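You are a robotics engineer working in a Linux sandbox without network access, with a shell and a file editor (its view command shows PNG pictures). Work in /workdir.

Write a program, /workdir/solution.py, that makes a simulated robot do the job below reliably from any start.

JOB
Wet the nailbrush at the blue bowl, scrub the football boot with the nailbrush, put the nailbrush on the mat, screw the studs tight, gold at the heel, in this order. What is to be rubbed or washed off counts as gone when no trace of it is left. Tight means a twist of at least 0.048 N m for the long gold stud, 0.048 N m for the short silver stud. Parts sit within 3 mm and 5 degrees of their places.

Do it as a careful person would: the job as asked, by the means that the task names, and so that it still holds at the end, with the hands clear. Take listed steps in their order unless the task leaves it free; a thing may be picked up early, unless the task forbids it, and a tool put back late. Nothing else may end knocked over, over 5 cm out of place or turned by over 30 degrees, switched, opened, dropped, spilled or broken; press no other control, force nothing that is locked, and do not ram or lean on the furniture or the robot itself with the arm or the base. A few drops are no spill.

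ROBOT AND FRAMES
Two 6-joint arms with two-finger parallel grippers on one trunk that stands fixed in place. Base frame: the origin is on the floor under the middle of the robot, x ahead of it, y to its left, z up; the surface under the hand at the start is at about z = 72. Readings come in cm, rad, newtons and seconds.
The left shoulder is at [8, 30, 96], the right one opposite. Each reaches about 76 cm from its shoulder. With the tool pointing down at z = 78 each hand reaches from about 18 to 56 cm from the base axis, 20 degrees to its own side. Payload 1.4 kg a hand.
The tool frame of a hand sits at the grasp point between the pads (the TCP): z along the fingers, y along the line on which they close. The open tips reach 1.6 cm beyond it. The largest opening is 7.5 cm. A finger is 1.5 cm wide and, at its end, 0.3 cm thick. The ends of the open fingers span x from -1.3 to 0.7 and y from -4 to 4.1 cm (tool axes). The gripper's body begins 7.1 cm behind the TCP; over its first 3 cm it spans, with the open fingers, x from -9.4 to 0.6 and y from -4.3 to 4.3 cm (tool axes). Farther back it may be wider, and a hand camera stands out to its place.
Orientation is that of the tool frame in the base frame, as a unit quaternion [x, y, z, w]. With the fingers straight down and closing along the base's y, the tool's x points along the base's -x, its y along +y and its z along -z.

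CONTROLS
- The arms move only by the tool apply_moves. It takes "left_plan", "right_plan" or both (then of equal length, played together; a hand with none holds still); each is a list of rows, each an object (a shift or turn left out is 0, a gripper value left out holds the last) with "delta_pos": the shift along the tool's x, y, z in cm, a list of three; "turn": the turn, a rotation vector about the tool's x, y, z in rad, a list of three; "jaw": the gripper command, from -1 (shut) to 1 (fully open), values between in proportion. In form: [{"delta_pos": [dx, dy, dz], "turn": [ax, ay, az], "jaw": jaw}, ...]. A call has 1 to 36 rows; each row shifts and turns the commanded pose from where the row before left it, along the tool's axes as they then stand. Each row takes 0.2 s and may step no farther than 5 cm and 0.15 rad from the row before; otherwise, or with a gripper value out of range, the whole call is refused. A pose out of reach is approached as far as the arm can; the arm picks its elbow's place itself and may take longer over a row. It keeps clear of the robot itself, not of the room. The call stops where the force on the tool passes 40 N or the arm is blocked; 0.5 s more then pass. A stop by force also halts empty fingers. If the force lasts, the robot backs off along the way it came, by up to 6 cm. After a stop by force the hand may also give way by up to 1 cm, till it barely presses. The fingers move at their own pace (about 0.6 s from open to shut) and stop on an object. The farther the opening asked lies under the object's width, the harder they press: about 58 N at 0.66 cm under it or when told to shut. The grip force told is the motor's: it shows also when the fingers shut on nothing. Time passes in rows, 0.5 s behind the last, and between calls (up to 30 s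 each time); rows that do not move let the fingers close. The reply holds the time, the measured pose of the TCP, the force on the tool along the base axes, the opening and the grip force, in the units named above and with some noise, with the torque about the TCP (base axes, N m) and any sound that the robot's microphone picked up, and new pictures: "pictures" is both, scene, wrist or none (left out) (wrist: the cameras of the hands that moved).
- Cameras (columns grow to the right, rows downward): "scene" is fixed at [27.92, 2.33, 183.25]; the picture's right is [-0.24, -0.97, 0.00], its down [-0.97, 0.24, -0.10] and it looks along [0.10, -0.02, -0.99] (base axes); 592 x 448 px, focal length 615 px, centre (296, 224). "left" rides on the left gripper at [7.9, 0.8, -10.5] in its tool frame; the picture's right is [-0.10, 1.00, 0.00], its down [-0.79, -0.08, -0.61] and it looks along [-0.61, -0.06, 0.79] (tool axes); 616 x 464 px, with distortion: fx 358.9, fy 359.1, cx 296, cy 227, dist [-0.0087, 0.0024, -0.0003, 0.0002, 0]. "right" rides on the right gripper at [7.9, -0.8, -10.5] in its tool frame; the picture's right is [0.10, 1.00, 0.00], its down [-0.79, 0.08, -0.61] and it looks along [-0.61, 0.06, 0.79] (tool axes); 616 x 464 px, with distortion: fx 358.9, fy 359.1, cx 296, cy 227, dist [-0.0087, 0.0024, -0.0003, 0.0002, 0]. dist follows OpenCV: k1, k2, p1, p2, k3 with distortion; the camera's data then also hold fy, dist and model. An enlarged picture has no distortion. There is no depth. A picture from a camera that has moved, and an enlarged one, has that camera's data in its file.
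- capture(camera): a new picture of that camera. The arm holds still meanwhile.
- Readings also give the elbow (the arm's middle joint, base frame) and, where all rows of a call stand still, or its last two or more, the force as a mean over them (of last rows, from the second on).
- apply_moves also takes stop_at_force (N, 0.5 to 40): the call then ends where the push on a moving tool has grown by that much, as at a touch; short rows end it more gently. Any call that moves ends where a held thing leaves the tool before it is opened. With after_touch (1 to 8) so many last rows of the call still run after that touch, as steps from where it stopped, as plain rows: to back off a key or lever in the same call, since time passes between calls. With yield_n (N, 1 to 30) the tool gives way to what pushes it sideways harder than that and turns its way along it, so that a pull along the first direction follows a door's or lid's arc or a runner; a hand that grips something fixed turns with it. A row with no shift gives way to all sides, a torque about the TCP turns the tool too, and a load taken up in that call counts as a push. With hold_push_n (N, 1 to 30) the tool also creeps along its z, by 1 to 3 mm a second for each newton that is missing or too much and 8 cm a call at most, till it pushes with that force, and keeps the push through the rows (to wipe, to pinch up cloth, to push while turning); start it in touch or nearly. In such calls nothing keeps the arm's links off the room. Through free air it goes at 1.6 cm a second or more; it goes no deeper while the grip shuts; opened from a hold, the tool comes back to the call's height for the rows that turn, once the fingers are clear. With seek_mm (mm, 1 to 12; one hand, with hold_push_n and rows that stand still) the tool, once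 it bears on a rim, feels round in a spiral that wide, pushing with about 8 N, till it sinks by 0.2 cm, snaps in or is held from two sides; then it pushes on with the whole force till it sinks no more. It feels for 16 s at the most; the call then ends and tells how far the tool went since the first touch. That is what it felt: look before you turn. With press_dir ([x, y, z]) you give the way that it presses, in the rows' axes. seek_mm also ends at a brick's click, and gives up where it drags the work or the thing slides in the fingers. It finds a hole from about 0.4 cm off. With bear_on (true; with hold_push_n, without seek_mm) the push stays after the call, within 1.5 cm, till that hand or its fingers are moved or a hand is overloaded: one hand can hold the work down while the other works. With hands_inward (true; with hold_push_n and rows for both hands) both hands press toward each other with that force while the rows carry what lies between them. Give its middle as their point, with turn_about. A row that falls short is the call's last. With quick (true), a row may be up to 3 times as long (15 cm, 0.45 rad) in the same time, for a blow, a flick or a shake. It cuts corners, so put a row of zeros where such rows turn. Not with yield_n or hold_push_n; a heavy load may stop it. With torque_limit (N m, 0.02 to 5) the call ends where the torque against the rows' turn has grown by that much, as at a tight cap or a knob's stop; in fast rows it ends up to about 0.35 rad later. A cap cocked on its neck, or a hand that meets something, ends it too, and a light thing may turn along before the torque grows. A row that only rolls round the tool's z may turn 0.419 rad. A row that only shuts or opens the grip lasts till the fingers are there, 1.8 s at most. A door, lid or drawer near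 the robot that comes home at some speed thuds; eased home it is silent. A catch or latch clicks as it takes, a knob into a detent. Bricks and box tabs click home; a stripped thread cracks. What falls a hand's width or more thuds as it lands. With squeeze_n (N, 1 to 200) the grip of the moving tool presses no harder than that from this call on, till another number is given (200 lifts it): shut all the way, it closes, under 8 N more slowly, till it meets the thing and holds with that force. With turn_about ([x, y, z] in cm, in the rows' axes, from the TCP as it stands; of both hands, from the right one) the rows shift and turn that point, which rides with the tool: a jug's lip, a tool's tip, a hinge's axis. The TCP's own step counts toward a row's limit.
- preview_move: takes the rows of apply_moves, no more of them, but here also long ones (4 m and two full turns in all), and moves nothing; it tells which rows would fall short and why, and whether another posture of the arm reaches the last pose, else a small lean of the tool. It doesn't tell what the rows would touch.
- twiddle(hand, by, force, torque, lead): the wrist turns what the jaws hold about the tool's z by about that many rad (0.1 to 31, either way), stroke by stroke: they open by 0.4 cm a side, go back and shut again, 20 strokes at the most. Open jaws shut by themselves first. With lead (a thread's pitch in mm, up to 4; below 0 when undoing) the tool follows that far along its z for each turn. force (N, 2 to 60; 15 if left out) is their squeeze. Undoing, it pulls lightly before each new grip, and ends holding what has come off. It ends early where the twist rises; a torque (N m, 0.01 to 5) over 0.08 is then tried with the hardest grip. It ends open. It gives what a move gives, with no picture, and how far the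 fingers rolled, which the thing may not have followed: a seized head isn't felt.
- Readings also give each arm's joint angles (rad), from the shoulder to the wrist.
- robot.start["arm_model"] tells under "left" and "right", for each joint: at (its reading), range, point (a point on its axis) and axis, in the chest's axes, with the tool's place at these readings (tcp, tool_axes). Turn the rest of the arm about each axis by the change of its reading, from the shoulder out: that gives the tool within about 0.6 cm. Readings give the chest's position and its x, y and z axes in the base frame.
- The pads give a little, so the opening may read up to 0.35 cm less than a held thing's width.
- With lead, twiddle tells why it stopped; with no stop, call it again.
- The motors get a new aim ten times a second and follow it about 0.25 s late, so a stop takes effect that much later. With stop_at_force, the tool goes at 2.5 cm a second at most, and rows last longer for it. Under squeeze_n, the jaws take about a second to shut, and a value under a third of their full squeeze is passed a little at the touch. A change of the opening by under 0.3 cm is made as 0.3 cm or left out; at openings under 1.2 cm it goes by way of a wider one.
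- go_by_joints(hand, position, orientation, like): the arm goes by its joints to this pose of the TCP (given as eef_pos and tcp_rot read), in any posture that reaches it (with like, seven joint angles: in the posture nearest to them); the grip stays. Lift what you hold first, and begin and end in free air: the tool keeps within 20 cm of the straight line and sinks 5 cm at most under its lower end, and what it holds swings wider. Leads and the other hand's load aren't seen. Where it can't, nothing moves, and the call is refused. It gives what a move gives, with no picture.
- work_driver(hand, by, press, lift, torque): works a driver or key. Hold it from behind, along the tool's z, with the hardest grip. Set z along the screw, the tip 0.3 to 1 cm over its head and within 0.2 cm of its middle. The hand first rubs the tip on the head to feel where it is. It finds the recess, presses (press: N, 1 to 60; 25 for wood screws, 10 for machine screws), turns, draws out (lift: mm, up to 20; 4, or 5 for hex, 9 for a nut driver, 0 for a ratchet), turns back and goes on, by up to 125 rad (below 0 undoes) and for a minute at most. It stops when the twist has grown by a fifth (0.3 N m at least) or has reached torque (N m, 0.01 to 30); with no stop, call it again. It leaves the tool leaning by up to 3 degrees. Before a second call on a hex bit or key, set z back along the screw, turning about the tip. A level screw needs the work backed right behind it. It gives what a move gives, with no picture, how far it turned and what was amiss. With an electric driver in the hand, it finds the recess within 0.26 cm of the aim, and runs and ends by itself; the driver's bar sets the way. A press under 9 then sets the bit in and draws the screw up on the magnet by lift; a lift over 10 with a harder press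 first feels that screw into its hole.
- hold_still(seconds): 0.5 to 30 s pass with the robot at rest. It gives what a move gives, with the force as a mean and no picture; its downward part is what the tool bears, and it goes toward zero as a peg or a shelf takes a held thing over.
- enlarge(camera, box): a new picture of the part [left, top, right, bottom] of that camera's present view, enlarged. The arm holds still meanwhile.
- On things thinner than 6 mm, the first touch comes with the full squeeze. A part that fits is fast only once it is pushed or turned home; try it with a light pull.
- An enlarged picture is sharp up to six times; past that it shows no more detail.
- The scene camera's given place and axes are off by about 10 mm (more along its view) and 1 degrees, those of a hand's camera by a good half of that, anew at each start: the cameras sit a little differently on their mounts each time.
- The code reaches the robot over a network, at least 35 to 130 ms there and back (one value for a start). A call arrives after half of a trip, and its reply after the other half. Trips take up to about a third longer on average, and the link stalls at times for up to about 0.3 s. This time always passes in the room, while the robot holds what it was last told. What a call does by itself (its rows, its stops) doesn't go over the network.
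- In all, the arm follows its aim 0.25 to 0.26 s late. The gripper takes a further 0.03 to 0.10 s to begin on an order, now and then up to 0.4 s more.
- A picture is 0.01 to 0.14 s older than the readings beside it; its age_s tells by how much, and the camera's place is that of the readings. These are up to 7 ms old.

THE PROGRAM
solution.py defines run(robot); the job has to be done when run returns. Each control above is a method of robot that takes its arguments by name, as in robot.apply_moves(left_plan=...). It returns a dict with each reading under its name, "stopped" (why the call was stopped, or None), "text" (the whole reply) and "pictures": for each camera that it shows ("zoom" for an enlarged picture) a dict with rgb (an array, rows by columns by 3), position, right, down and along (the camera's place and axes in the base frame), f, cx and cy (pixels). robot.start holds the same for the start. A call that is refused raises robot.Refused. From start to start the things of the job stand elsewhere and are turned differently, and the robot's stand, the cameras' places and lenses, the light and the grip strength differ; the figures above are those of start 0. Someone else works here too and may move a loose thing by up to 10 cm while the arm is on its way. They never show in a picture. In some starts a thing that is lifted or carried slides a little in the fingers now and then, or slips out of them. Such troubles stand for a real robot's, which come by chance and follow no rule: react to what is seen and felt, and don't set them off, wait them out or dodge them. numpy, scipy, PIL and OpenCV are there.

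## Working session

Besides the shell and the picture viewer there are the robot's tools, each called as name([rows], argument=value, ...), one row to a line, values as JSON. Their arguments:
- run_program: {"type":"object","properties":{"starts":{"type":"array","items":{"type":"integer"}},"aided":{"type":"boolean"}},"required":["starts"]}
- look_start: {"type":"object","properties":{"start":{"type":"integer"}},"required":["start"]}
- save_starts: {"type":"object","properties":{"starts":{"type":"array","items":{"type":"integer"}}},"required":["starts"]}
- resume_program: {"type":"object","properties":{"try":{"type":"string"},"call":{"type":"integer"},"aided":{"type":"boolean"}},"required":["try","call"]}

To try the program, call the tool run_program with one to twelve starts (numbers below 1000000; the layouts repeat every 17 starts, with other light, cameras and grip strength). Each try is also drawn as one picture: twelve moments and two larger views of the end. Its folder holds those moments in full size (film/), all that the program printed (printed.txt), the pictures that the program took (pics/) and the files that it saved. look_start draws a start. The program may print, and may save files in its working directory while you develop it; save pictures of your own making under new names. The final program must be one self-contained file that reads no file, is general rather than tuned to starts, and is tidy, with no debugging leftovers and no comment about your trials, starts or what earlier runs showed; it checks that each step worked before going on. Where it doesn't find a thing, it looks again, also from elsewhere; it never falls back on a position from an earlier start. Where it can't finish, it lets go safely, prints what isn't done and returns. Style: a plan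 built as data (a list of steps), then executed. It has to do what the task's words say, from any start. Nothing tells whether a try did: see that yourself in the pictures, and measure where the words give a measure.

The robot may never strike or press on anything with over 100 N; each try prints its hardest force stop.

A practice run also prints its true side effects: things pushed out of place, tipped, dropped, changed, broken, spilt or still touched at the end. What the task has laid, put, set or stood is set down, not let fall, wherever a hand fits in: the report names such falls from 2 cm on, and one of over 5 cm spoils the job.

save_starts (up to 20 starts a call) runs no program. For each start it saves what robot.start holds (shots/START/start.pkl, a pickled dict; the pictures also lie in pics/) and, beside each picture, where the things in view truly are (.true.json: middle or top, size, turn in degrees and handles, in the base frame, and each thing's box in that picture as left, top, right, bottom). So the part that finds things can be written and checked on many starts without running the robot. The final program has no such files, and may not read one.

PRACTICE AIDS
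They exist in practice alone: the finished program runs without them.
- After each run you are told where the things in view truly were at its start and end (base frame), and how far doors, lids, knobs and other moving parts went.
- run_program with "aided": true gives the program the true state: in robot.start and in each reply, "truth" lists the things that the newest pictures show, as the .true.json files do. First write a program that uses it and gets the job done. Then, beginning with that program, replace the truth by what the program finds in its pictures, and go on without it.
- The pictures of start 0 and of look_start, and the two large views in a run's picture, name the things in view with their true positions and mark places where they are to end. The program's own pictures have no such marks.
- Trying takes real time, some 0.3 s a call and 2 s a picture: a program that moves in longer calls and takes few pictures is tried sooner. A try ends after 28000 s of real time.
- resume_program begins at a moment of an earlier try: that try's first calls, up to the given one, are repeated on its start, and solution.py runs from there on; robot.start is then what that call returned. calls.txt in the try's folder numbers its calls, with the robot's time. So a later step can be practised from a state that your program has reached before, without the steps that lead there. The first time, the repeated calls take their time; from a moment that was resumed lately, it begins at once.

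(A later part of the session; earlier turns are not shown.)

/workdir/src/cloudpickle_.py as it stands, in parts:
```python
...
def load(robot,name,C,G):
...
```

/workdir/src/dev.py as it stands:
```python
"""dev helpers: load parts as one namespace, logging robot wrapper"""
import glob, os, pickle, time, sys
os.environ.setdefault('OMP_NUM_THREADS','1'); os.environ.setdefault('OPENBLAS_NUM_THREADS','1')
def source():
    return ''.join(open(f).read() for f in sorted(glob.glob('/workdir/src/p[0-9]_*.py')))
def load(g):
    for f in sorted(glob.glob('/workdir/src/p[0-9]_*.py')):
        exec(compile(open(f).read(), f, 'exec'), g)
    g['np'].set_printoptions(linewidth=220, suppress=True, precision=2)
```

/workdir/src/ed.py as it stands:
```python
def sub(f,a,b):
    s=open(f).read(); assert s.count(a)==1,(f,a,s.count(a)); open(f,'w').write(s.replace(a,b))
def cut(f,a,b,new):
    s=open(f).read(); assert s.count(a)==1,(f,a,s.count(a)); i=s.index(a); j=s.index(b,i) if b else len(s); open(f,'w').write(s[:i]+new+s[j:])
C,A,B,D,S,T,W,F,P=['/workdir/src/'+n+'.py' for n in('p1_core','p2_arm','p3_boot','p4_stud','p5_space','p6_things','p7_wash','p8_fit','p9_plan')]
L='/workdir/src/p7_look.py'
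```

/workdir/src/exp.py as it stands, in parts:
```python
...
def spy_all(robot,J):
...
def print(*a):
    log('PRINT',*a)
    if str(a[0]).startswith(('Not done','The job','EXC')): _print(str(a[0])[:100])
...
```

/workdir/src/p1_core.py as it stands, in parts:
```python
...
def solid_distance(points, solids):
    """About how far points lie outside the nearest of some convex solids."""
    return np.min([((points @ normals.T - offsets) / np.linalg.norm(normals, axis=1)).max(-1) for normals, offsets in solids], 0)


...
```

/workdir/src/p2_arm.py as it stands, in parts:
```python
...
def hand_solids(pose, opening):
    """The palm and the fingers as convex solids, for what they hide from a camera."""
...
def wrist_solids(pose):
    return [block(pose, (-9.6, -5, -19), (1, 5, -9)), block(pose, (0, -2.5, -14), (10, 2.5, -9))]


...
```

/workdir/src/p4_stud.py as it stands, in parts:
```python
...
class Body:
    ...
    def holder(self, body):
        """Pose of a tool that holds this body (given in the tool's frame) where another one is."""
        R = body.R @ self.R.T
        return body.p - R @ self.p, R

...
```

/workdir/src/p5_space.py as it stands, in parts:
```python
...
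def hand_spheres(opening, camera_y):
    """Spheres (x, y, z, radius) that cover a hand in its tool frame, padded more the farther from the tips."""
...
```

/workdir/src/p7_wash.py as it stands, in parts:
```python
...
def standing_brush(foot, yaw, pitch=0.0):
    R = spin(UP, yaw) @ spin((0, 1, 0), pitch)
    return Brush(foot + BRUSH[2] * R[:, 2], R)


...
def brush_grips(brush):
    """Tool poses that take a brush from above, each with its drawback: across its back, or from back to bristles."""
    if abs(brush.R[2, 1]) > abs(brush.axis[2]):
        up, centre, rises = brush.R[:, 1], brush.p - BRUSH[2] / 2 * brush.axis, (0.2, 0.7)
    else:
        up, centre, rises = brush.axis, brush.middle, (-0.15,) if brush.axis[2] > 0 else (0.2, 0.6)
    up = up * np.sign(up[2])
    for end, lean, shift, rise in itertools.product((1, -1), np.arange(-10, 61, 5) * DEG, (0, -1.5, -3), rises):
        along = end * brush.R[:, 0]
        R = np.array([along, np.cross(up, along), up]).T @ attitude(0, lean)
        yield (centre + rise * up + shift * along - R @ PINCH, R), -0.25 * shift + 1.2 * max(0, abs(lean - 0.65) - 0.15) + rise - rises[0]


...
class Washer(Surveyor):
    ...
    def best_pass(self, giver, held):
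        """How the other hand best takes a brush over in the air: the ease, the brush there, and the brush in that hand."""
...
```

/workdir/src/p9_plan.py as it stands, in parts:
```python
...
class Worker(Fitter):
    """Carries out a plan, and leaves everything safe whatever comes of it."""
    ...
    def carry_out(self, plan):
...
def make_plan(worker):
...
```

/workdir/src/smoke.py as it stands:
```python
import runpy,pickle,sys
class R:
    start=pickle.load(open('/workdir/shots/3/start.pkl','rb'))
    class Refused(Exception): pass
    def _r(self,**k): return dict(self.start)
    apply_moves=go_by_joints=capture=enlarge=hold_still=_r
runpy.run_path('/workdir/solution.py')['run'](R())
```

```bash
cd /workdir; for s in 4 2 9; do echo == $s; grep -v '^    !' runs/027_start$s/log.txt | sed -n '/DROP/,$p' | cut -c1-190 | head -32; done
```

```text
== 4
DROP 4 0 [ 65.06 -14.72  84.  ] 0.0
t95 #69 locate right bowl
   bowl True 8 0.41 [ 69.9 -14.7  76.9] truth [70.3, -14.5, 74.5] y-104.0 t0
t97 #71 find_brush right
   found True 9 0.72/0.56 [ 69.2 -12.3  75.9] y-1 t129.9 truth [70.4, -14.5, 75.1] y-1.0 t75
TROUBLE Trouble('the brush cannot be taken') ['wet_brush:307', 'hold_brush:285', 'pick_brush:275']
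PRINT wet the brush at the bowl: the brush cannot be taken
t102 #76 locate right bowl
   bowl True 10 0.41 [ 70.  -14.6  76.9] truth [70.3, -14.5, 74.5] y-104.0 t0
t105 #78 find_brush right
   found True 11 0.77/0.78 [ 70.3 -15.   74.8] y-1 t90.0 truth [70.4, -14.5, 75.1] y-1.0 t75
t111 #83 take_brush right
   brush True 12 0.70 [ 71.4 -14.7  74.9] y-2 t90.0 truth [70.4, -14.5, 75.1] y-1.0 t75
   brush True 13 0.66 [ 72.  -14.5  75. ] y-2 t90.0 truth [70.4, -14.5, 75.1] y-1.0 t75
   brush True 14 0.64 [ 72.4 -14.   75.1] y-9 t90.0 truth [70.4, -14.5, 75.1] y-1.0 t75
   held 15 0.58/0.85 [ 70.7 -14.8  77.7] y-2 t90.1 in [0.9 1.  0.2] lean -180 o3.63 truth [70.1, -14.9, 77.7] y-3.0 t91
   held 16 0.84/0.84 [ 70.7 -14.8  77.7] y-2 t90.1 in [0.9 1.  0.2] lean -180 o3.63 truth [70.0, -14.9, 77.6] y-3.0 t91
t122 #94 pass_brush right
TROUBLE Trouble('the brush cannot be passed from hand to hand') ['wet_brush:307', 'hold_brush:289', 'pass_brush:230']
PRINT wet the brush at the bowl: the brush cannot be passed from hand to hand
t122 #94 locate right bowl
   bowl True 17 0.28 [ 69.4 -14.5  77. ] truth [70.2, -14.5, 74.5] y-104.0 t0
   held 18 0.83/0.87 [51.  -8.7 87.7] y25 t89.8 in [1.3 1.  0.2] lean -180 o3.63 truth [51.1, -8.6, 88.1] y24.0 t91
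t125 #97 pass_brush right
TROUBLE Trouble('the brush cannot be passed from hand to hand') ['wet_brush:307', 'hold_brush:289', 'pass_brush:230']
PRINT wet the brush at the bowl: the brush cannot be passed from hand to hand
t125 #97 locate right bowl
   bowl True 19 0.47 [ 70.1 -14.3  77. ] truth [70.2, -14.5, 74.5] y-104.0 t0
   held 20 0.87/0.87 [52.5 -8.  90.3] y25 t90.0 in [1.3 1.  0.2] lean -180 o3.63 truth [52.5, -8.0, 90.7] y24.0 t91
t127 #100 pass_brush right
TROUBLE Trouble('the brush cannot be passed from hand to hand') ['wet_brush:307', 'hold_brush:289', 'pass_brush:230']
PRINT wet the brush at the bowl: the brush cannot be passed from hand to hand
== 2
DROP 2 0 [ 71.3  -11.09  83.88] 90.0
t117 #94 locate right bowl
   bowl True 8 0.45 [ 71.7 -11.2  76.9] truth [71.9, -10.8, 74.5] y80.0 t0
t121 #96 find_brush right
   found True 9 0.89/0.87 [ 71.4 -11.2  74.8] y-156 t90.0 truth [71.8, -10.6, 75.1] y-157.0 t78
TROUBLE Trouble('the brush cannot be taken') ['wet_brush:307', 'hold_brush:285', 'pick_brush:275']
PRINT wet the brush at the bowl: the brush cannot be taken
t126 #101 locate right bowl
   bowl True 10 0.45 [ 71.6 -11.4  76.9] truth [71.9, -10.8, 74.5] y80.0 t0
t130 #103 find_brush right
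   found True 11 0.84/0.66 [ 72.3 -13.6  75.5] y-156 t122.0 truth [71.8, -10.6, 75.1] y-157.0 t78
TROUBLE Trouble('the brush cannot be taken') ['wet_brush:307', 'hold_brush:285', 'pick_brush:275']
PRINT wet the brush at the bowl: the brush cannot be taken
t134 #108 locate right bowl
   bowl True 12 0.46 [ 71.8 -11.4  77. ] truth [71.9, -10.8, 74.5] y80.0 t0
t137 #110 find_brush right
   found True 13 0.90/0.88 [ 71.5 -11.2  74.8] y24 t90.0 truth [71.8, -10.6, 75.1] y-157.0 t78
TROUBLE Trouble('the brush cannot be taken') ['wet_brush:307', 'hold_brush:285', 'pick_brush:275']
PRINT wet the brush at the bowl: the brush cannot be taken
t142 #115 locate right bowl
   bowl True 14 0.44 [ 71.7 -11.3  76.9] truth [71.9, -10.8, 74.5] y80.0 t0
t145 #117 find_brush right
   found True 15 0.85/0.86 [ 71.7 -11.   74.7] y24 t90.0 truth [71.8, -10.6, 75.1] y-157.0 t78
TROUBLE Trouble('the brush cannot be taken') ['wet_brush:307', 'hold_brush:285', 'pick_brush:275']
PRINT wet the brush at the bowl: the brush cannot be taken
t150 #122 locate right bowl
   bowl True 16 0.44 [ 71.7 -11.4  76.9] truth [71.9, -10.8, 74.5] y80.0 t0
t153 #124 find_brush right
   found True 17 0.89/0.87 [ 71.7 -11.1  74.6] y-156 t90.0 truth [71.8, -10.6, 75.1] y-157.0 t78
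TROUBLE Trouble('the brush cannot be taken') ['wet_brush:307', 'hold_brush:285', 'pick_brush:275']
PRINT wet the brush at the bowl: the brush cannot be taken
t158 #129 locate right bowl
== 9
DROP 9 0 [69.   -3.36 82.9 ] 64.34109372674472
t84 #57 locate right bowl
   bowl True 8 0.58 [ 68.  -19.1  77.1] truth [67.5, -19.1, 74.5] y-146.0 t0
t88 #59 find_brush right
   found True 9 0.77/0.59 [71.6  3.7 74.8] y22 t34.7 truth [71.8, 6.2, 73.8] y108.0 t76
t94 #64 find_brush left
TROUBLE Trouble('the brush was not found') ['wet_brush:307', 'hold_brush:285', 'pick_brush:272', 'find_brush:169']
PRINT wet the brush at the bowl: the brush was not found
t140 #84 locate right bowl
   bowl True 10 0.59 [ 68.  -19.1  77. ] truth [67.5, -19.1, 74.5] y-146.0 t0
t144 #86 find_brush left
TROUBLE Trouble('the brush was not found') ['wet_brush:307', 'hold_brush:285', 'pick_brush:266', 'find_brush:169']
PRINT wet the brush at the bowl: the brush was not found
t188 #106 locate right bowl
   bowl True 11 0.59 [ 68.  -19.2  77. ] truth [67.5, -19.1, 74.5] y-146.0 t0
t192 #108 find_brush left
TROUBLE Trouble('the brush was not found') ['wet_brush:307', 'hold_brush:285', 'pick_brush:266', 'find_brush:169']
PRINT wet the brush at the bowl: the brush was not found
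t236 #128 locate right bowl
   bowl True 12 0.58 [ 67.9 -19.1  77. ] truth [67.5, -19.1, 74.5] y-146.0 t0
t240 #130 find_brush left
TROUBLE Trouble('the brush was not found') ['wet_brush:307', 'hold_brush:285', 'pick_brush:266', 'find_brush:169']
PRINT wet the brush at the bowl: the brush was not found
t284 #150 locate right bowl
   bowl True 13 0.58 [ 67.9 -19.1  77. ] truth [67.5, -19.1, 74.5] y-146.0 t0
t289 #152 find_brush left
TROUBLE Trouble('the brush was not found') ['wet_brush:307', 'hold_brush:285', 'pick_brush:266', 'find_brush:169']
PRINT wet the brush at the bowl: the brush was not found
t332 #172 locate right bowl
   bowl True 14 0.57 [ 68.  -19.1  77. ] truth [67.5, -19.1, 74.5] y-146.0 t0
t337 #174 find_brush left
TROUBLE Trouble('the brush was not found') ['wet_brush:307', 'hold_brush:285', 'pick_brush:266', 'find_brush:169']
```

```bash
cd /workdir; ls runs/027_start4/*.pkl; grep -v '^    !' runs/027_start4/log.txt | tail -22 | cut -c1-190; for s in 5 8 10 11; do echo == $s; grep -v '^    !' runs/027_start$s/log.txt | sed -n '/DROP/,/DONE wet/p' | cut -c1-170 | head -36; done
```

```text
runs/027_start4/state01.pkl
runs/027_start4/state02.pkl
runs/027_start4/state03.pkl
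runs/027_start4/state04.pkl
runs/027_start4/state05.pkl
runs/027_start4/state06.pkl
runs/027_start4/state07.pkl
   bowl True 31 0.45 [ 70.  -14.3  76.9] truth [70.2, -14.5, 74.5] y-104.0 t0
   held 32 0.87/0.87 [53.  -7.7 90. ] y25 t90.0 in [1.2 1.  0.3] lean -180 o3.62 truth [53.1, -7.6, 90.5] y24.0 t91
t138 #118 pass_brush right
TROUBLE Trouble('the brush cannot be passed from hand to hand') ['wet_brush:307', 'hold_brush:289', 'pass_brush:230']
PRINT wet the brush at the bowl: the brush cannot be passed from hand to hand
FAILED wet the brush at the bowl t 137.9 cpu 18
FROZEN state04.pkl at call 118
   held 33 0.87/0.87 [53.  -7.7 90. ] y25 t90.0 in [1.2 1.  0.3] lean -180 o3.62 truth [53.1, -7.6, 90.5] y24.0 t91
t138 #119 pass_brush right
TROUBLE Trouble('the brush cannot be passed from hand to hand') ['stow_brush:385', 'hold_brush:289', 'pass_brush:230']
PRINT put the brush down: the brush cannot be passed from hand to hand
   held 34 0.87/0.87 [53.1 -7.7 90. ] y25 t90.0 in [1.2 1.  0.3] lean -180 o3.62 truth [53.1, -7.6, 90.5] y24.0 t91
t138 #120 pass_brush right
TROUBLE Trouble('the brush cannot be passed from hand to hand') ['stow_brush:385', 'hold_brush:289', 'pass_brush:230']
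PRINT put the brush down: the brush cannot be passed from hand to hand
FAILED put the brush down t 137.9 cpu 18
FROZEN state05.pkl at call 120
DONE lower the hand t 147.3 cpu 18
FROZEN state06.pkl at call 121
DONE clear the hands t 156.0 cpu 18
FROZEN state07.pkl at call 125
PRINT Not done: wet the brush at the bowl; scrub the boot; put the brush on the mat; free the hands; leave the brush on the mat
== 5
DROP 5 4 [32.11  4.3  85.9 ] 90.0
t96 #54 locate right bowl
   bowl True 8 0.59 [ 51.2 -18.5  76.9] truth [51.5, -18.5, 74.5] y93.0 t0
t101 #56 find_brush left
   found True 9 0.94/0.86 [24.8 10.4 73.7] y-142 t81.4 truth [25.0, 10.8, 73.8] y39.0 t79
t115 #62 survey
   exa 10 g 0.43 mid [38.8   8.51 73.98] t0 y10 in [-7.24 -7.19 15.79] lean -17 | old stud [39.8, 8.4, 74.1] y130.0 t0
   exa 11 g 0.44 mid [31.28 24.2  73.91] t0 y6 in [-2.18  9.37 17.42] lean -17 | old stud [32.2, 24.1, 74.1] y-54.0 t0
   exa 12 s 0.26 mid [41.07  1.19 73.23] t2 y20 in [ -8.65 -14.76  16.13] lean -16 | ver stud [41.9, 1.4, 73.9] y-159.0 t0
   exa 13 s 0.45 mid [29.74  7.13 72.92] t89 y-18 in [ 1.22 -7.33 19.48] lean -106 | ver stud [30.7, 6.9, 72.8] y-17.0 t90
   exa 14 s 0.40 mid [35.39 29.52 73.72] t37 y73 in [-6.83 14.08 16.2 ] lean -0 | ver stud [36.3, 29.4, 73.9] y139.0 t37
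   exa 15 s 0.45 mid [39.28 20.43 73.74] t90 y79 in [-9.32  4.55 15.41] lean 73 | ver stud [40.3, 20.3, 73.7] y79.0 t90
   exa 16 s 0.36 mid [41.22  1.23 73.57] t0 y21 in [-18.23 -10.75  18.36] lean 8 | ver stud [41.9, 1.4, 73.9] y-159.0 t0
t128 #74 find_brush right
   found True 17 0.92/0.86 [24.7 10.8 73.7] y39 t81.1 truth [25.0, 10.8, 73.8] y39.0 t79
t145 #80 take_brush right
   brush True 18 0.93 [24.5 10.8 73.7] y39 t81.1 truth [25.0, 10.8, 73.8] y39.0 t79
   brush True 19 0.93 [24.5 10.9 73.8] y39 t81.0 truth [25.0, 10.8, 73.8] y39.0 t79
   brush True 20 0.93 [24.5 10.9 73.7] y39 t81.0 truth [25.0, 10.8, 73.8] y39.0 t79
   held 21 0.91/0.92 [24.7 10.8 76.7] y38 t81.1 in [0. 1. 1.] lean -180 o3.66 truth [25.0, 10.7, 76.7] y38.0 t80
   held 22 0.91/0.92 [24.7 10.8 76.7] y38 t81.1 in [0. 1. 1.] lean -180 o3.66 truth [25.0, 10.7, 76.8] y38.0 t80
t157 #91 pass_brush right
   held 23 0.90/0.91 [ 36.  -15.4  84. ] y-23 t52.2 in [0. 1. 1.] lean -180 o3.66 truth [36.4, -15.6, 84.5] y-21.0 t50
   brush True 24 0.86 [ 36.3 -15.6  85.2] y-25 t53.9 truth [36.4, -15.6, 84.5] y-21.0 t50
   brush True 25 0.91 [ 36.6 -16.2  85. ] y-23 t52.7 truth [36.4, -15.6, 84.5] y-21.0 t50
   brush True 26 0.94 [ 36.8 -16.4  84.9] y-22 t52.0 truth [36.4, -15.6, 84.5] y-21.0 t50
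   held 27 0.92/0.93 [ 36.8 -16.4  84.9] y-22 t52.0 in [-2.5  0.   3.1] lean 44 o3.72 truth [36.4, -15.6, 84.4] y-21.0 t50
t182 #106 set_brush left
   held 28 0.91/0.92 [49.6  6.1 90.9] y-0 t1.1 in [-2.5  0.   3.2] lean 44 o3.72 truth [49.3, 6.4, 90.7] y0.0 t2
t198 #113 find_brush right
   found True 29 0.89/0.94 [49.6  6.7 87.9] y-179 t0.0 truth [49.4, 6.6, 88.2] y0.0 t0
t212 #119 take_brush right
   brush True 30 0.97 [49.6  6.6 88. ] y180 t0.0 truth [49.4, 6.6, 88.2] y0.0 t0
   brush True 31 0.94 [49.6  6.6 88.1] y180 t0.0 truth [49.4, 6.6, 88.2] y0.0 t0
   brush True 32 0.95 [49.6  6.7 88.1] y180 t0.1 truth [49.4, 6.6, 88.2] y0.0 t0
   held 33 0.94/0.95 [49.6  6.7 91.4] y-0 t0.6 in [0.1 0.  0.8] lean 41 o3.72 truth [49.4, 6.7, 91.6] y0.0 t0
== 8
DROP 8 0 [45.15  3.18 92.4 ] 25.000000000000004
t80 #57 locate right bowl
   bowl True 8 0.55 [ 53.  -28.5  77. ] truth [53.2, -28.6, 74.5] y167.0 t0
t84 #59 find_brush left
   found True 9 0.94/0.93 [45.8  4.2 88.3] y-55 t0.0 truth [45.8, 4.3, 88.2] y125.0 t0
t96 #65 take_brush left
   brush True 10 0.96 [46.2  4.  88.2] y-55 t0.2 truth [45.8, 4.3, 88.2] y125.0 t0
   brush True 11 0.95 [46.3  3.9 88.3] y-55 t0.3 truth [45.8, 4.3, 88.2] y125.0 t0
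   brush True 12 0.95 [46.2  3.7 88.3] y-55 t0.3 truth [45.8, 4.3, 88.2] y125.0 t0
   held 13 0.92/0.93 [46.3  3.8 90.9] y-54 t0.7 in [-0.2  0.   0.7] lean 40 o3.70 truth [45.9, 4.4, 90.9] y125.0 t1
   held 14 0.92/0.93 [46.3  3.8 90.9] y-54 t0.7 in [-0.2  0.   0.7] lean 40 o3.70 truth [45.9, 4.4, 90.9] y125.0 t1
t108 #76 set_brush left
   held 15 0.86/0.86 [49.9  1.2 91. ] y-15 t0.8 in [-0.2  0.   0.7] lean 41 o3.70 truth [49.5, 1.4, 90.9] y164.0 t1
t120 #83 find_brush right
   found True 16 0.90/0.95 [49.6  1.6 88. ] y-14 t0.0 truth [49.5, 1.5, 88.2] y165.0 t0
t134 #89 take_brush right
   brush True 17 0.97 [49.7  1.4 88. ] y-15 t0.0 truth [49.5, 1.5, 88.2] y165.0 t0
   brush True 18 0.95 [49.6  1.5 88. ] y-15 t0.1 truth [49.5, 1.5, 88.2] y165.0 t0
   brush True 19 0.95 [49.7  1.5 88.1] y-15 t0.0 truth [49.5, 1.5, 88.2] y165.0 t0
   held 20 0.93/0.94 [49.7  1.3 90.8] y-15 t0.8 in [-0.4  0.   0.6] lean 40 o3.70 truth [49.4, 1.4, 91.0] y165.0 t0
   held 21 0.93/0.93 [49.7  1.3 90.8] y-15 t0.8 in [-0.4  0.   0.6] lean 40 o3.70 truth [49.4, 1.4, 91.0] y165.0 t0
   held 22 0.92/0.92 [ 52.7 -28.5  82.3] y2 t1.0 in [-0.4  0.   0.6] lean 40 o3.70 truth [52.3, -28.6, 82.6] y-179.0 t1
   bowl True 23 0.64 [ 53.1 -28.6  77. ] truth [53.2, -28.6, 74.5] y167.0 t0
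   held 24 0.92/0.92 [ 52.6 -28.5  79.2] y2 t1.4 in [-0.4  0.   0.6] lean 40 o3.70 truth [52.2, -28.5, 79.5] y-178.0 t1
   bowl True 25 0.59 [ 53.1 -28.7  77. ] truth [53.2, -28.6, 74.5] y167.0 t0
   held 26 0.91/0.92 [ 52.8 -28.7  79.4] y2 t1.2 in [-0.4  0.   0.6] lean 40 o3.70 truth [52.5, -28.6, 79.7] y-178.0 t1
DONE wet the brush at the bowl t 160.9 cpu 17
== 10
DROP 10 2 [ 51.5  -14.85  82.  ] 90.0
t87 #55 locate right bowl
   bowl True 8 0.56 [ 58.4 -23.8  77.1] truth [58.6, -23.8, 74.5] y-49.0 t0
t92 #57 find_brush right
   found True 9 0.96/0.96 [56.6 -9.4 74.3] y-107 t0.0 truth [56.4, -9.6, 74.7] y-107.0 t0
t99 #62 survey
   exa 10 g 0.37 mid [50.96  4.34 73.87] t0 y18 in [-11.11  -3.63  16.28] lean -0 | old stud [51.6, 4.3, 74.1] y-42.0 t0
   exa 11 g 0.44 mid [39.03 15.91 72.86] t90 y-118 in [ 3.5   4.31 17.17] lean -90 | old stud [39.4, 16.0, 72.8] y-117.0 t90
   exa 12 s 0.38 mid [50.99 11.34 73.93] t0 y20 in [-9.25  3.12 16.11] lean -0 | ver stud [51.7, 11.3, 73.9] y140.0 t0
   exa 13 s 0.29 mid [42.34  0.87 73.47] t1 y5 in [-3.75 -9.28 16.77] lean 1 | ver stud [42.9, 1.0, 73.9] y-115.0 t0
   exa 14 s 0.34 mid [47.64 -7.5  73.81] t0 y0 in [-11.1  -15.92  16.53] lean 0 | ver stud [48.3, -7.5, 73.9] y60.0 t0
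   exa 15 s 0.35 mid [36.9  30.7  72.82] t89 y25 in [-8.24 22.1  17.27] lean -66 | ver stud [37.4, 30.5, 72.8] y27.0 t90
t117 #74 find_brush right
   found True 16 0.93/0.94 [56.4 -9.6 74.6] y73 t0.0 truth [56.4, -9.6, 74.7] y-107.0 t0
t132 #80 take_brush right
   brush True 17 0.96 [56.5 -9.4 74.6] y73 t0.1 truth [56.4, -9.6, 74.7] y-107.0 t0
   brush True 18 0.97 [56.4 -9.1 74.6] y73 t0.2 truth [56.4, -9.6, 74.7] y-107.0 t0
   brush True 19 0.96 [56.5 -9.  74.6] y74 t0.2 truth [56.4, -9.6, 74.7] y-107.0 t0
   held 20 0.91/0.92 [56.2 -9.  77.3] y73 t0.5 in [-0.4  0.   0.6] lean 35 o3.70 truth [56.1, -9.6, 77.3] y-107.0 t0
   held 21 0.92/0.92 [56.2 -9.  77.3] y73 t0.5 in [-0.4  0.   0.6] lean 35 o3.70 truth [56.0, -9.6, 77.3] y-107.0 t1
   held 22 0.93/0.93 [ 57.9 -24.2  82.3] y7 t1.3 in [-0.4  0.   0.6] lean 35 o3.70 truth [57.5, -24.2, 82.5] y-173.0 t1
   bowl True 23 0.69 [ 58.6 -23.9  77.1] truth [58.6, -23.8, 74.5] y-49.0 t0
   held 24 0.93/0.93 [ 58.1 -23.9  79.1] y7 t1.6 in [-0.4  0.   0.6] lean 35 o3.70 truth [57.8, -24.1, 79.4] y-174.0 t2
   bowl True 25 0.64 [ 58.5 -23.7  77. ] truth [58.6, -23.8, 74.5] y-49.0 t0
   held 26 0.93/0.93 [ 58.2 -23.7  79.4] y7 t0.5 in [-0.4  0.   0.6] lean 34 o3.70 truth [57.8, -23.9, 79.6] y-173.0 t1
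DONE wet the brush at the bowl t 162.1 cpu 18
== 11
DROP 11 0 [35.96  1.13 82.8 ] 0.0
t89 #53 locate right bowl
   bowl True 8 0.70 [ 50.3 -21.9  76.9] truth [51.3, -22.0, 74.5] y88.0 t0
t92 #55 find_brush left
   found True 9 0.95/0.95 [37.6  0.1 75.9] y164 t0.0 truth [37.8, 0.4, 75.6] y-16.0 t0
t107 #61 survey
   exa 10 g 0.35 mid [27.92 18.57 72.84] t109 y-53 in [-1.72  8.43 17.91] lean -127 | old stud [29.7, 18.5, 72.9] y67.0 t109
   exa 11 s 0.44 mid [37.51 11.7  73.81] t44 y55 in [-10.65   1.7   14.03] lean 25 | ver stud [39.7, 11.8, 73.8] y56.0 t44
   exa 12 s 0.36 mid [ 35.06 -10.45  73.81] t1 y17 in [ -8.56 -20.47  14.51] lean -17 | ver stud [37.3, -10.4, 73.9] y137.0 t0
   exa 13 s 0.42 mid [31.05  4.1  73.91] t1 y50 in [-4.54 -5.98 15.78] lean -19 | old stud [33.2, 4.1, 74.1] y-130.0 t0
   exa 14 s 0.15 mid [34.35 -4.85 73.14] t32 y37 in [ -8.03 -14.89  15.42] lean 14 | ver stud [37.3, -10.4, 73.9] y137.0 t0
   exa 15 s 0.40 mid [38.79 21.43 74.  ] t0 y40 in [-0.18 13.5  17.65] lean -6 | ver stud [40.9, 21.5, 73.9] y-79.0 t0
   exa 16 s 0.21 mid [42.51 -4.64 87.32] t132 y-122 in [ -1.34 -13.04   4.8 ] lean 159 | ver stud [42.0, -3.5, 73.9] y89.0 t0
   exa 17 s 0.15 mid [ 50.41 -17.09  73.81] t94 y10 in [-10.07 -25.5   17.78] lean 166 | ver stud [37.3, -10.4, 73.9] y137.0 t0
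   exa 18 s 0.21 mid [42.42 21.81 86.69] t47 y50 in [-19.53   2.88  13.61] lean 71 | ver stud [40.9, 21.5, 73.9] y-79.0 t0
   exa 19 s 0.14 mid [41.88 16.2  86.53] t49 y38 in [-16.4   -1.61  12.27] lean 70 | ver stud [40.9, 21.5, 73.9] y-79.0 t0
   exa 20 s 0.15 mid [46.65 16.78 87.92] t52 y-90 in [-20.94  -3.62  12.88] lean -27 | ver stud [40.9, 21.5, 73.9] y-79.0 t0
   exa 21 s 0.28 mid [46.37 -3.95 86.33] t35 y-77 in [-10.26 -21.11   9.43] lean 30 | ver stud [42.0, -3.5, 73.9] y89.0 t0
   exa 22 s 0.30 mid [51.65 13.44 86.86] t167 y-163 in [-22.76  -9.09  14.89] lean -144 | ver stud [39.7, 11.8, 73.8] y56.0 t44
   exa 23 s 0.12 mid [ 49.65 -19.19  74.38] t7 y32 in [-23.18  -7.57  11.41] lean 6 | ver stud [37.3, -10.4, 73.9] y137.0 t0
   exa 24 g 0.17 mid [45.17 19.63 86.16] t108 y-75 in [ 2.73 -1.23 10.34] lean -129 | ver stud [40.9, 21.5, 73.9] y-79.0 t0
   exa 25 g 0.14 mid [50.25 19.22 86.34] t112 y24 in [ 1.84  3.78 10.24] lean 122 | ver stud [40.9, 21.5, 73.9] y-79.0 t0
   exa 26 s 0.17 mid [51.73 -4.02 87.21] t95 y69 in [-21.31   3.17  12.8 ] lean 107 | ver stud [42.0, -3.5, 73.9] y89.0 t0
   exa 27 s 0.30 mid [42.34  4.72 87.54] t38 y-99 in [-11.9   -5.4   11.16] lean 47 | ver stud [42.0, -3.5, 73.9] y89.0 t0
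   exa 28 s 0.26 mid [40.64 12.68 87.38] t43 y-66 in [-3.89 -6.38 10.14] lean 49 | ver stud [39.7, 11.8, 73.8] y56.0 t44
   exa 29 s 0.20 mid [45.17 -4.44 86.82] t126 y-3 in [-21.07  -3.4   13.23] lean 176 | ver stud [42.0, -3.5, 73.9] y89.0 t0
   exa 30 s 0.18 mid [45.24 22.4  87.  ] t33 y100 in [ 5.32 -0.92  9.1 ] lean -24 | ver stud [40.9, 21.5, 73.9] y-79.0 t0
   exa 31 s 0.20 mid [50.03 22.72 86.38] t30 y157 in [5.31 3.88 9.68] lean -21 | ver stud [40.9, 21.5, 73.9] y-79.0 t0
   exa 32 s 0.22 mid [34.42 22.04 73.89] t29 y-57 in [-9.93 10.44 14.61] lean 24 | old stud [29.7, 18.5, 72.9] y67.0 t109
   exa 33 s 0.21 mid [33.13 -3.83 74.13] t133 y-3 in [ -8.95 -15.44  14.08] lean -125 | ver stud [37.3, -10.4, 73.9] y137.0 t0
   exa 34 s 0.31 mid [52.56  7.43 87.57] t117 y139 in [-8.6  16.32  7.79] lean -160 | ver stud [39.7, 11.8, 73.8] y56.0 t44
   exa 35 s 0.24 mid [42.42 -1.53 87.57] t179 y-148 in [-13.52   3.93  10.09] lean -155 | ver stud [42.0, -3.5, 73.9] y89.0 t0
   exa 36 s 0.23 mid [50.66 11.1  88.24] t117 y134 in [-5.23 15.64  5.41] lean 178 | ver stud [39.7, 11.8, 73.8] y56.0 t44
   exa 37 s 0.18 mid [44.49 21.36 87.77] t175 y-141 in [-18.12   2.85   8.  ] lean -167 | ver stud [40.9, 21.5, 73.9] y-79.0 t0
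   exa 38 s 0.20 mid [34.93 24.2  73.51] t135 y-82 in [-7.72 -4.67 19.75] lean -121 | ver stud [40.9, 21.5, 73.9] y-79.0 t0
   exa 39 s 0.21 mid [49.93 -5.84 87.94] t45 y-5 in [-5.51 11.09  5.89] lean 43 | ver stud [42.0, -3.5, 73.9] y89.0 t0
```

```bash
cd /workdir; cat > /tmp/t1.py <<'E'
exec(open('/workdir/src/off.py').read()); import cloudpickle_ as cp
J=cp.load(None,'/workdir/runs/027_start4/state04.pkl',Worker,globals())
giver=J.right; held=giver.held; taker=J.left
print(held.p,held.R)
model=standing_brush(np.zeros(3),0.0)
giving=held.holder(model); print('giving',giving[0],giving[1])
spheres=np.vstack([hand_spheres(w,taker.mount[0][1]) for w in (BRUSH[1],6.5)])
solids=hand_solids(giving,BRUSH[1])+hand_solids(giving,5.5)+wrist_solids(giving)
for (p,R),d in brush_grips(model):
    gap=min((solid_distance(p+up*UP+spheres[:,:3]@R.T,solids)-spheres[:,3]).min() for up in (0,3))
    if gap>-0.3: print(p,R[:,2],round(d,2),round(gap,2))
E
python3 /tmp/t1.py
```

```text
[1.24 1.85 0.26] [[-0.63  0.77  0.  ]
 [-0.   -0.    1.  ]
 [ 0.77  0.63  0.  ]]
giving [ 0.59 -1.12  1.85] [[-0.63  0.    0.77]
 [ 0.77  0.    0.63]
 [ 0.    1.    0.  ]]
[3.57 0.   3.22] [-0.71  0.   -0.71] 0.75 -0.19
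[3.61 0.   3.16] [-0.77  0.   -0.64] 0.84 -0.07
[3.66 0.   3.11] [-0.82  0.   -0.57] 0.94 -0.03
[3.69 0.   3.05] [-0.87  0.   -0.5 ] 1.05 -0.01
```

```bash
cd /workdir; python3 - <<'E'
exec(open('src/ed.py').read())
sub(W,"np.arange(-10, 61, 5) * DEG, (0, -1.5, -3), rises)","np.arange(-10, 61, 5) * DEG, (0, -1.5, -3, -4), rises)")
E
cat > /tmp/t1.py <<'E'
exec(open('/workdir/src/off.py').read()); import cloudpickle_ as cp
J=cp.load(None,'/workdir/runs/027_start4/state04.pkl',Worker,globals())
t=time.time(); r=J.best_pass(J.right,J.right.held); print(r[0],r[1] and r[1].p,r[2] and r[2].middle,time.time()-t)
E
python3 /tmp/t1.py
cat > full.py <<'E'
import sys; sys.path.insert(0,'/workdir/src')
import dev,pickle,time; dev.load(globals()); exec(open('/workdir/src/exp.py').read())
@guard
def run(robot):
    J=Worker(robot); spy_all(robot,J); J.carry_out(make_plan(J))
E
cp full.py solution.py; mkdir -p bak/src028; cp src/*.py bak/src028/; cd /tmp/start3 && timeout 100 python3 /workdir/src/smoke.py; tail -3 log.txt | cut -c1-200
```

```text
1.5781690401812416 [42.01 -9.57 84.82] [-2.93  0.    3.52] 0.12741327285766602
Not done: find the boot, the bowl, the brush and the mat; calibrate the left hand; calibrate the rig
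FAILED clear the hands t 0.0 cpu 1
FROZEN state02.pkl at call 46
PRINT Not done: find the boot, the bowl, the brush and the mat; calibrate the left hand; calibrate the right hand; wet the brush at the bowl; scrub the boot; put the brush on the mat; calibrate the le
```

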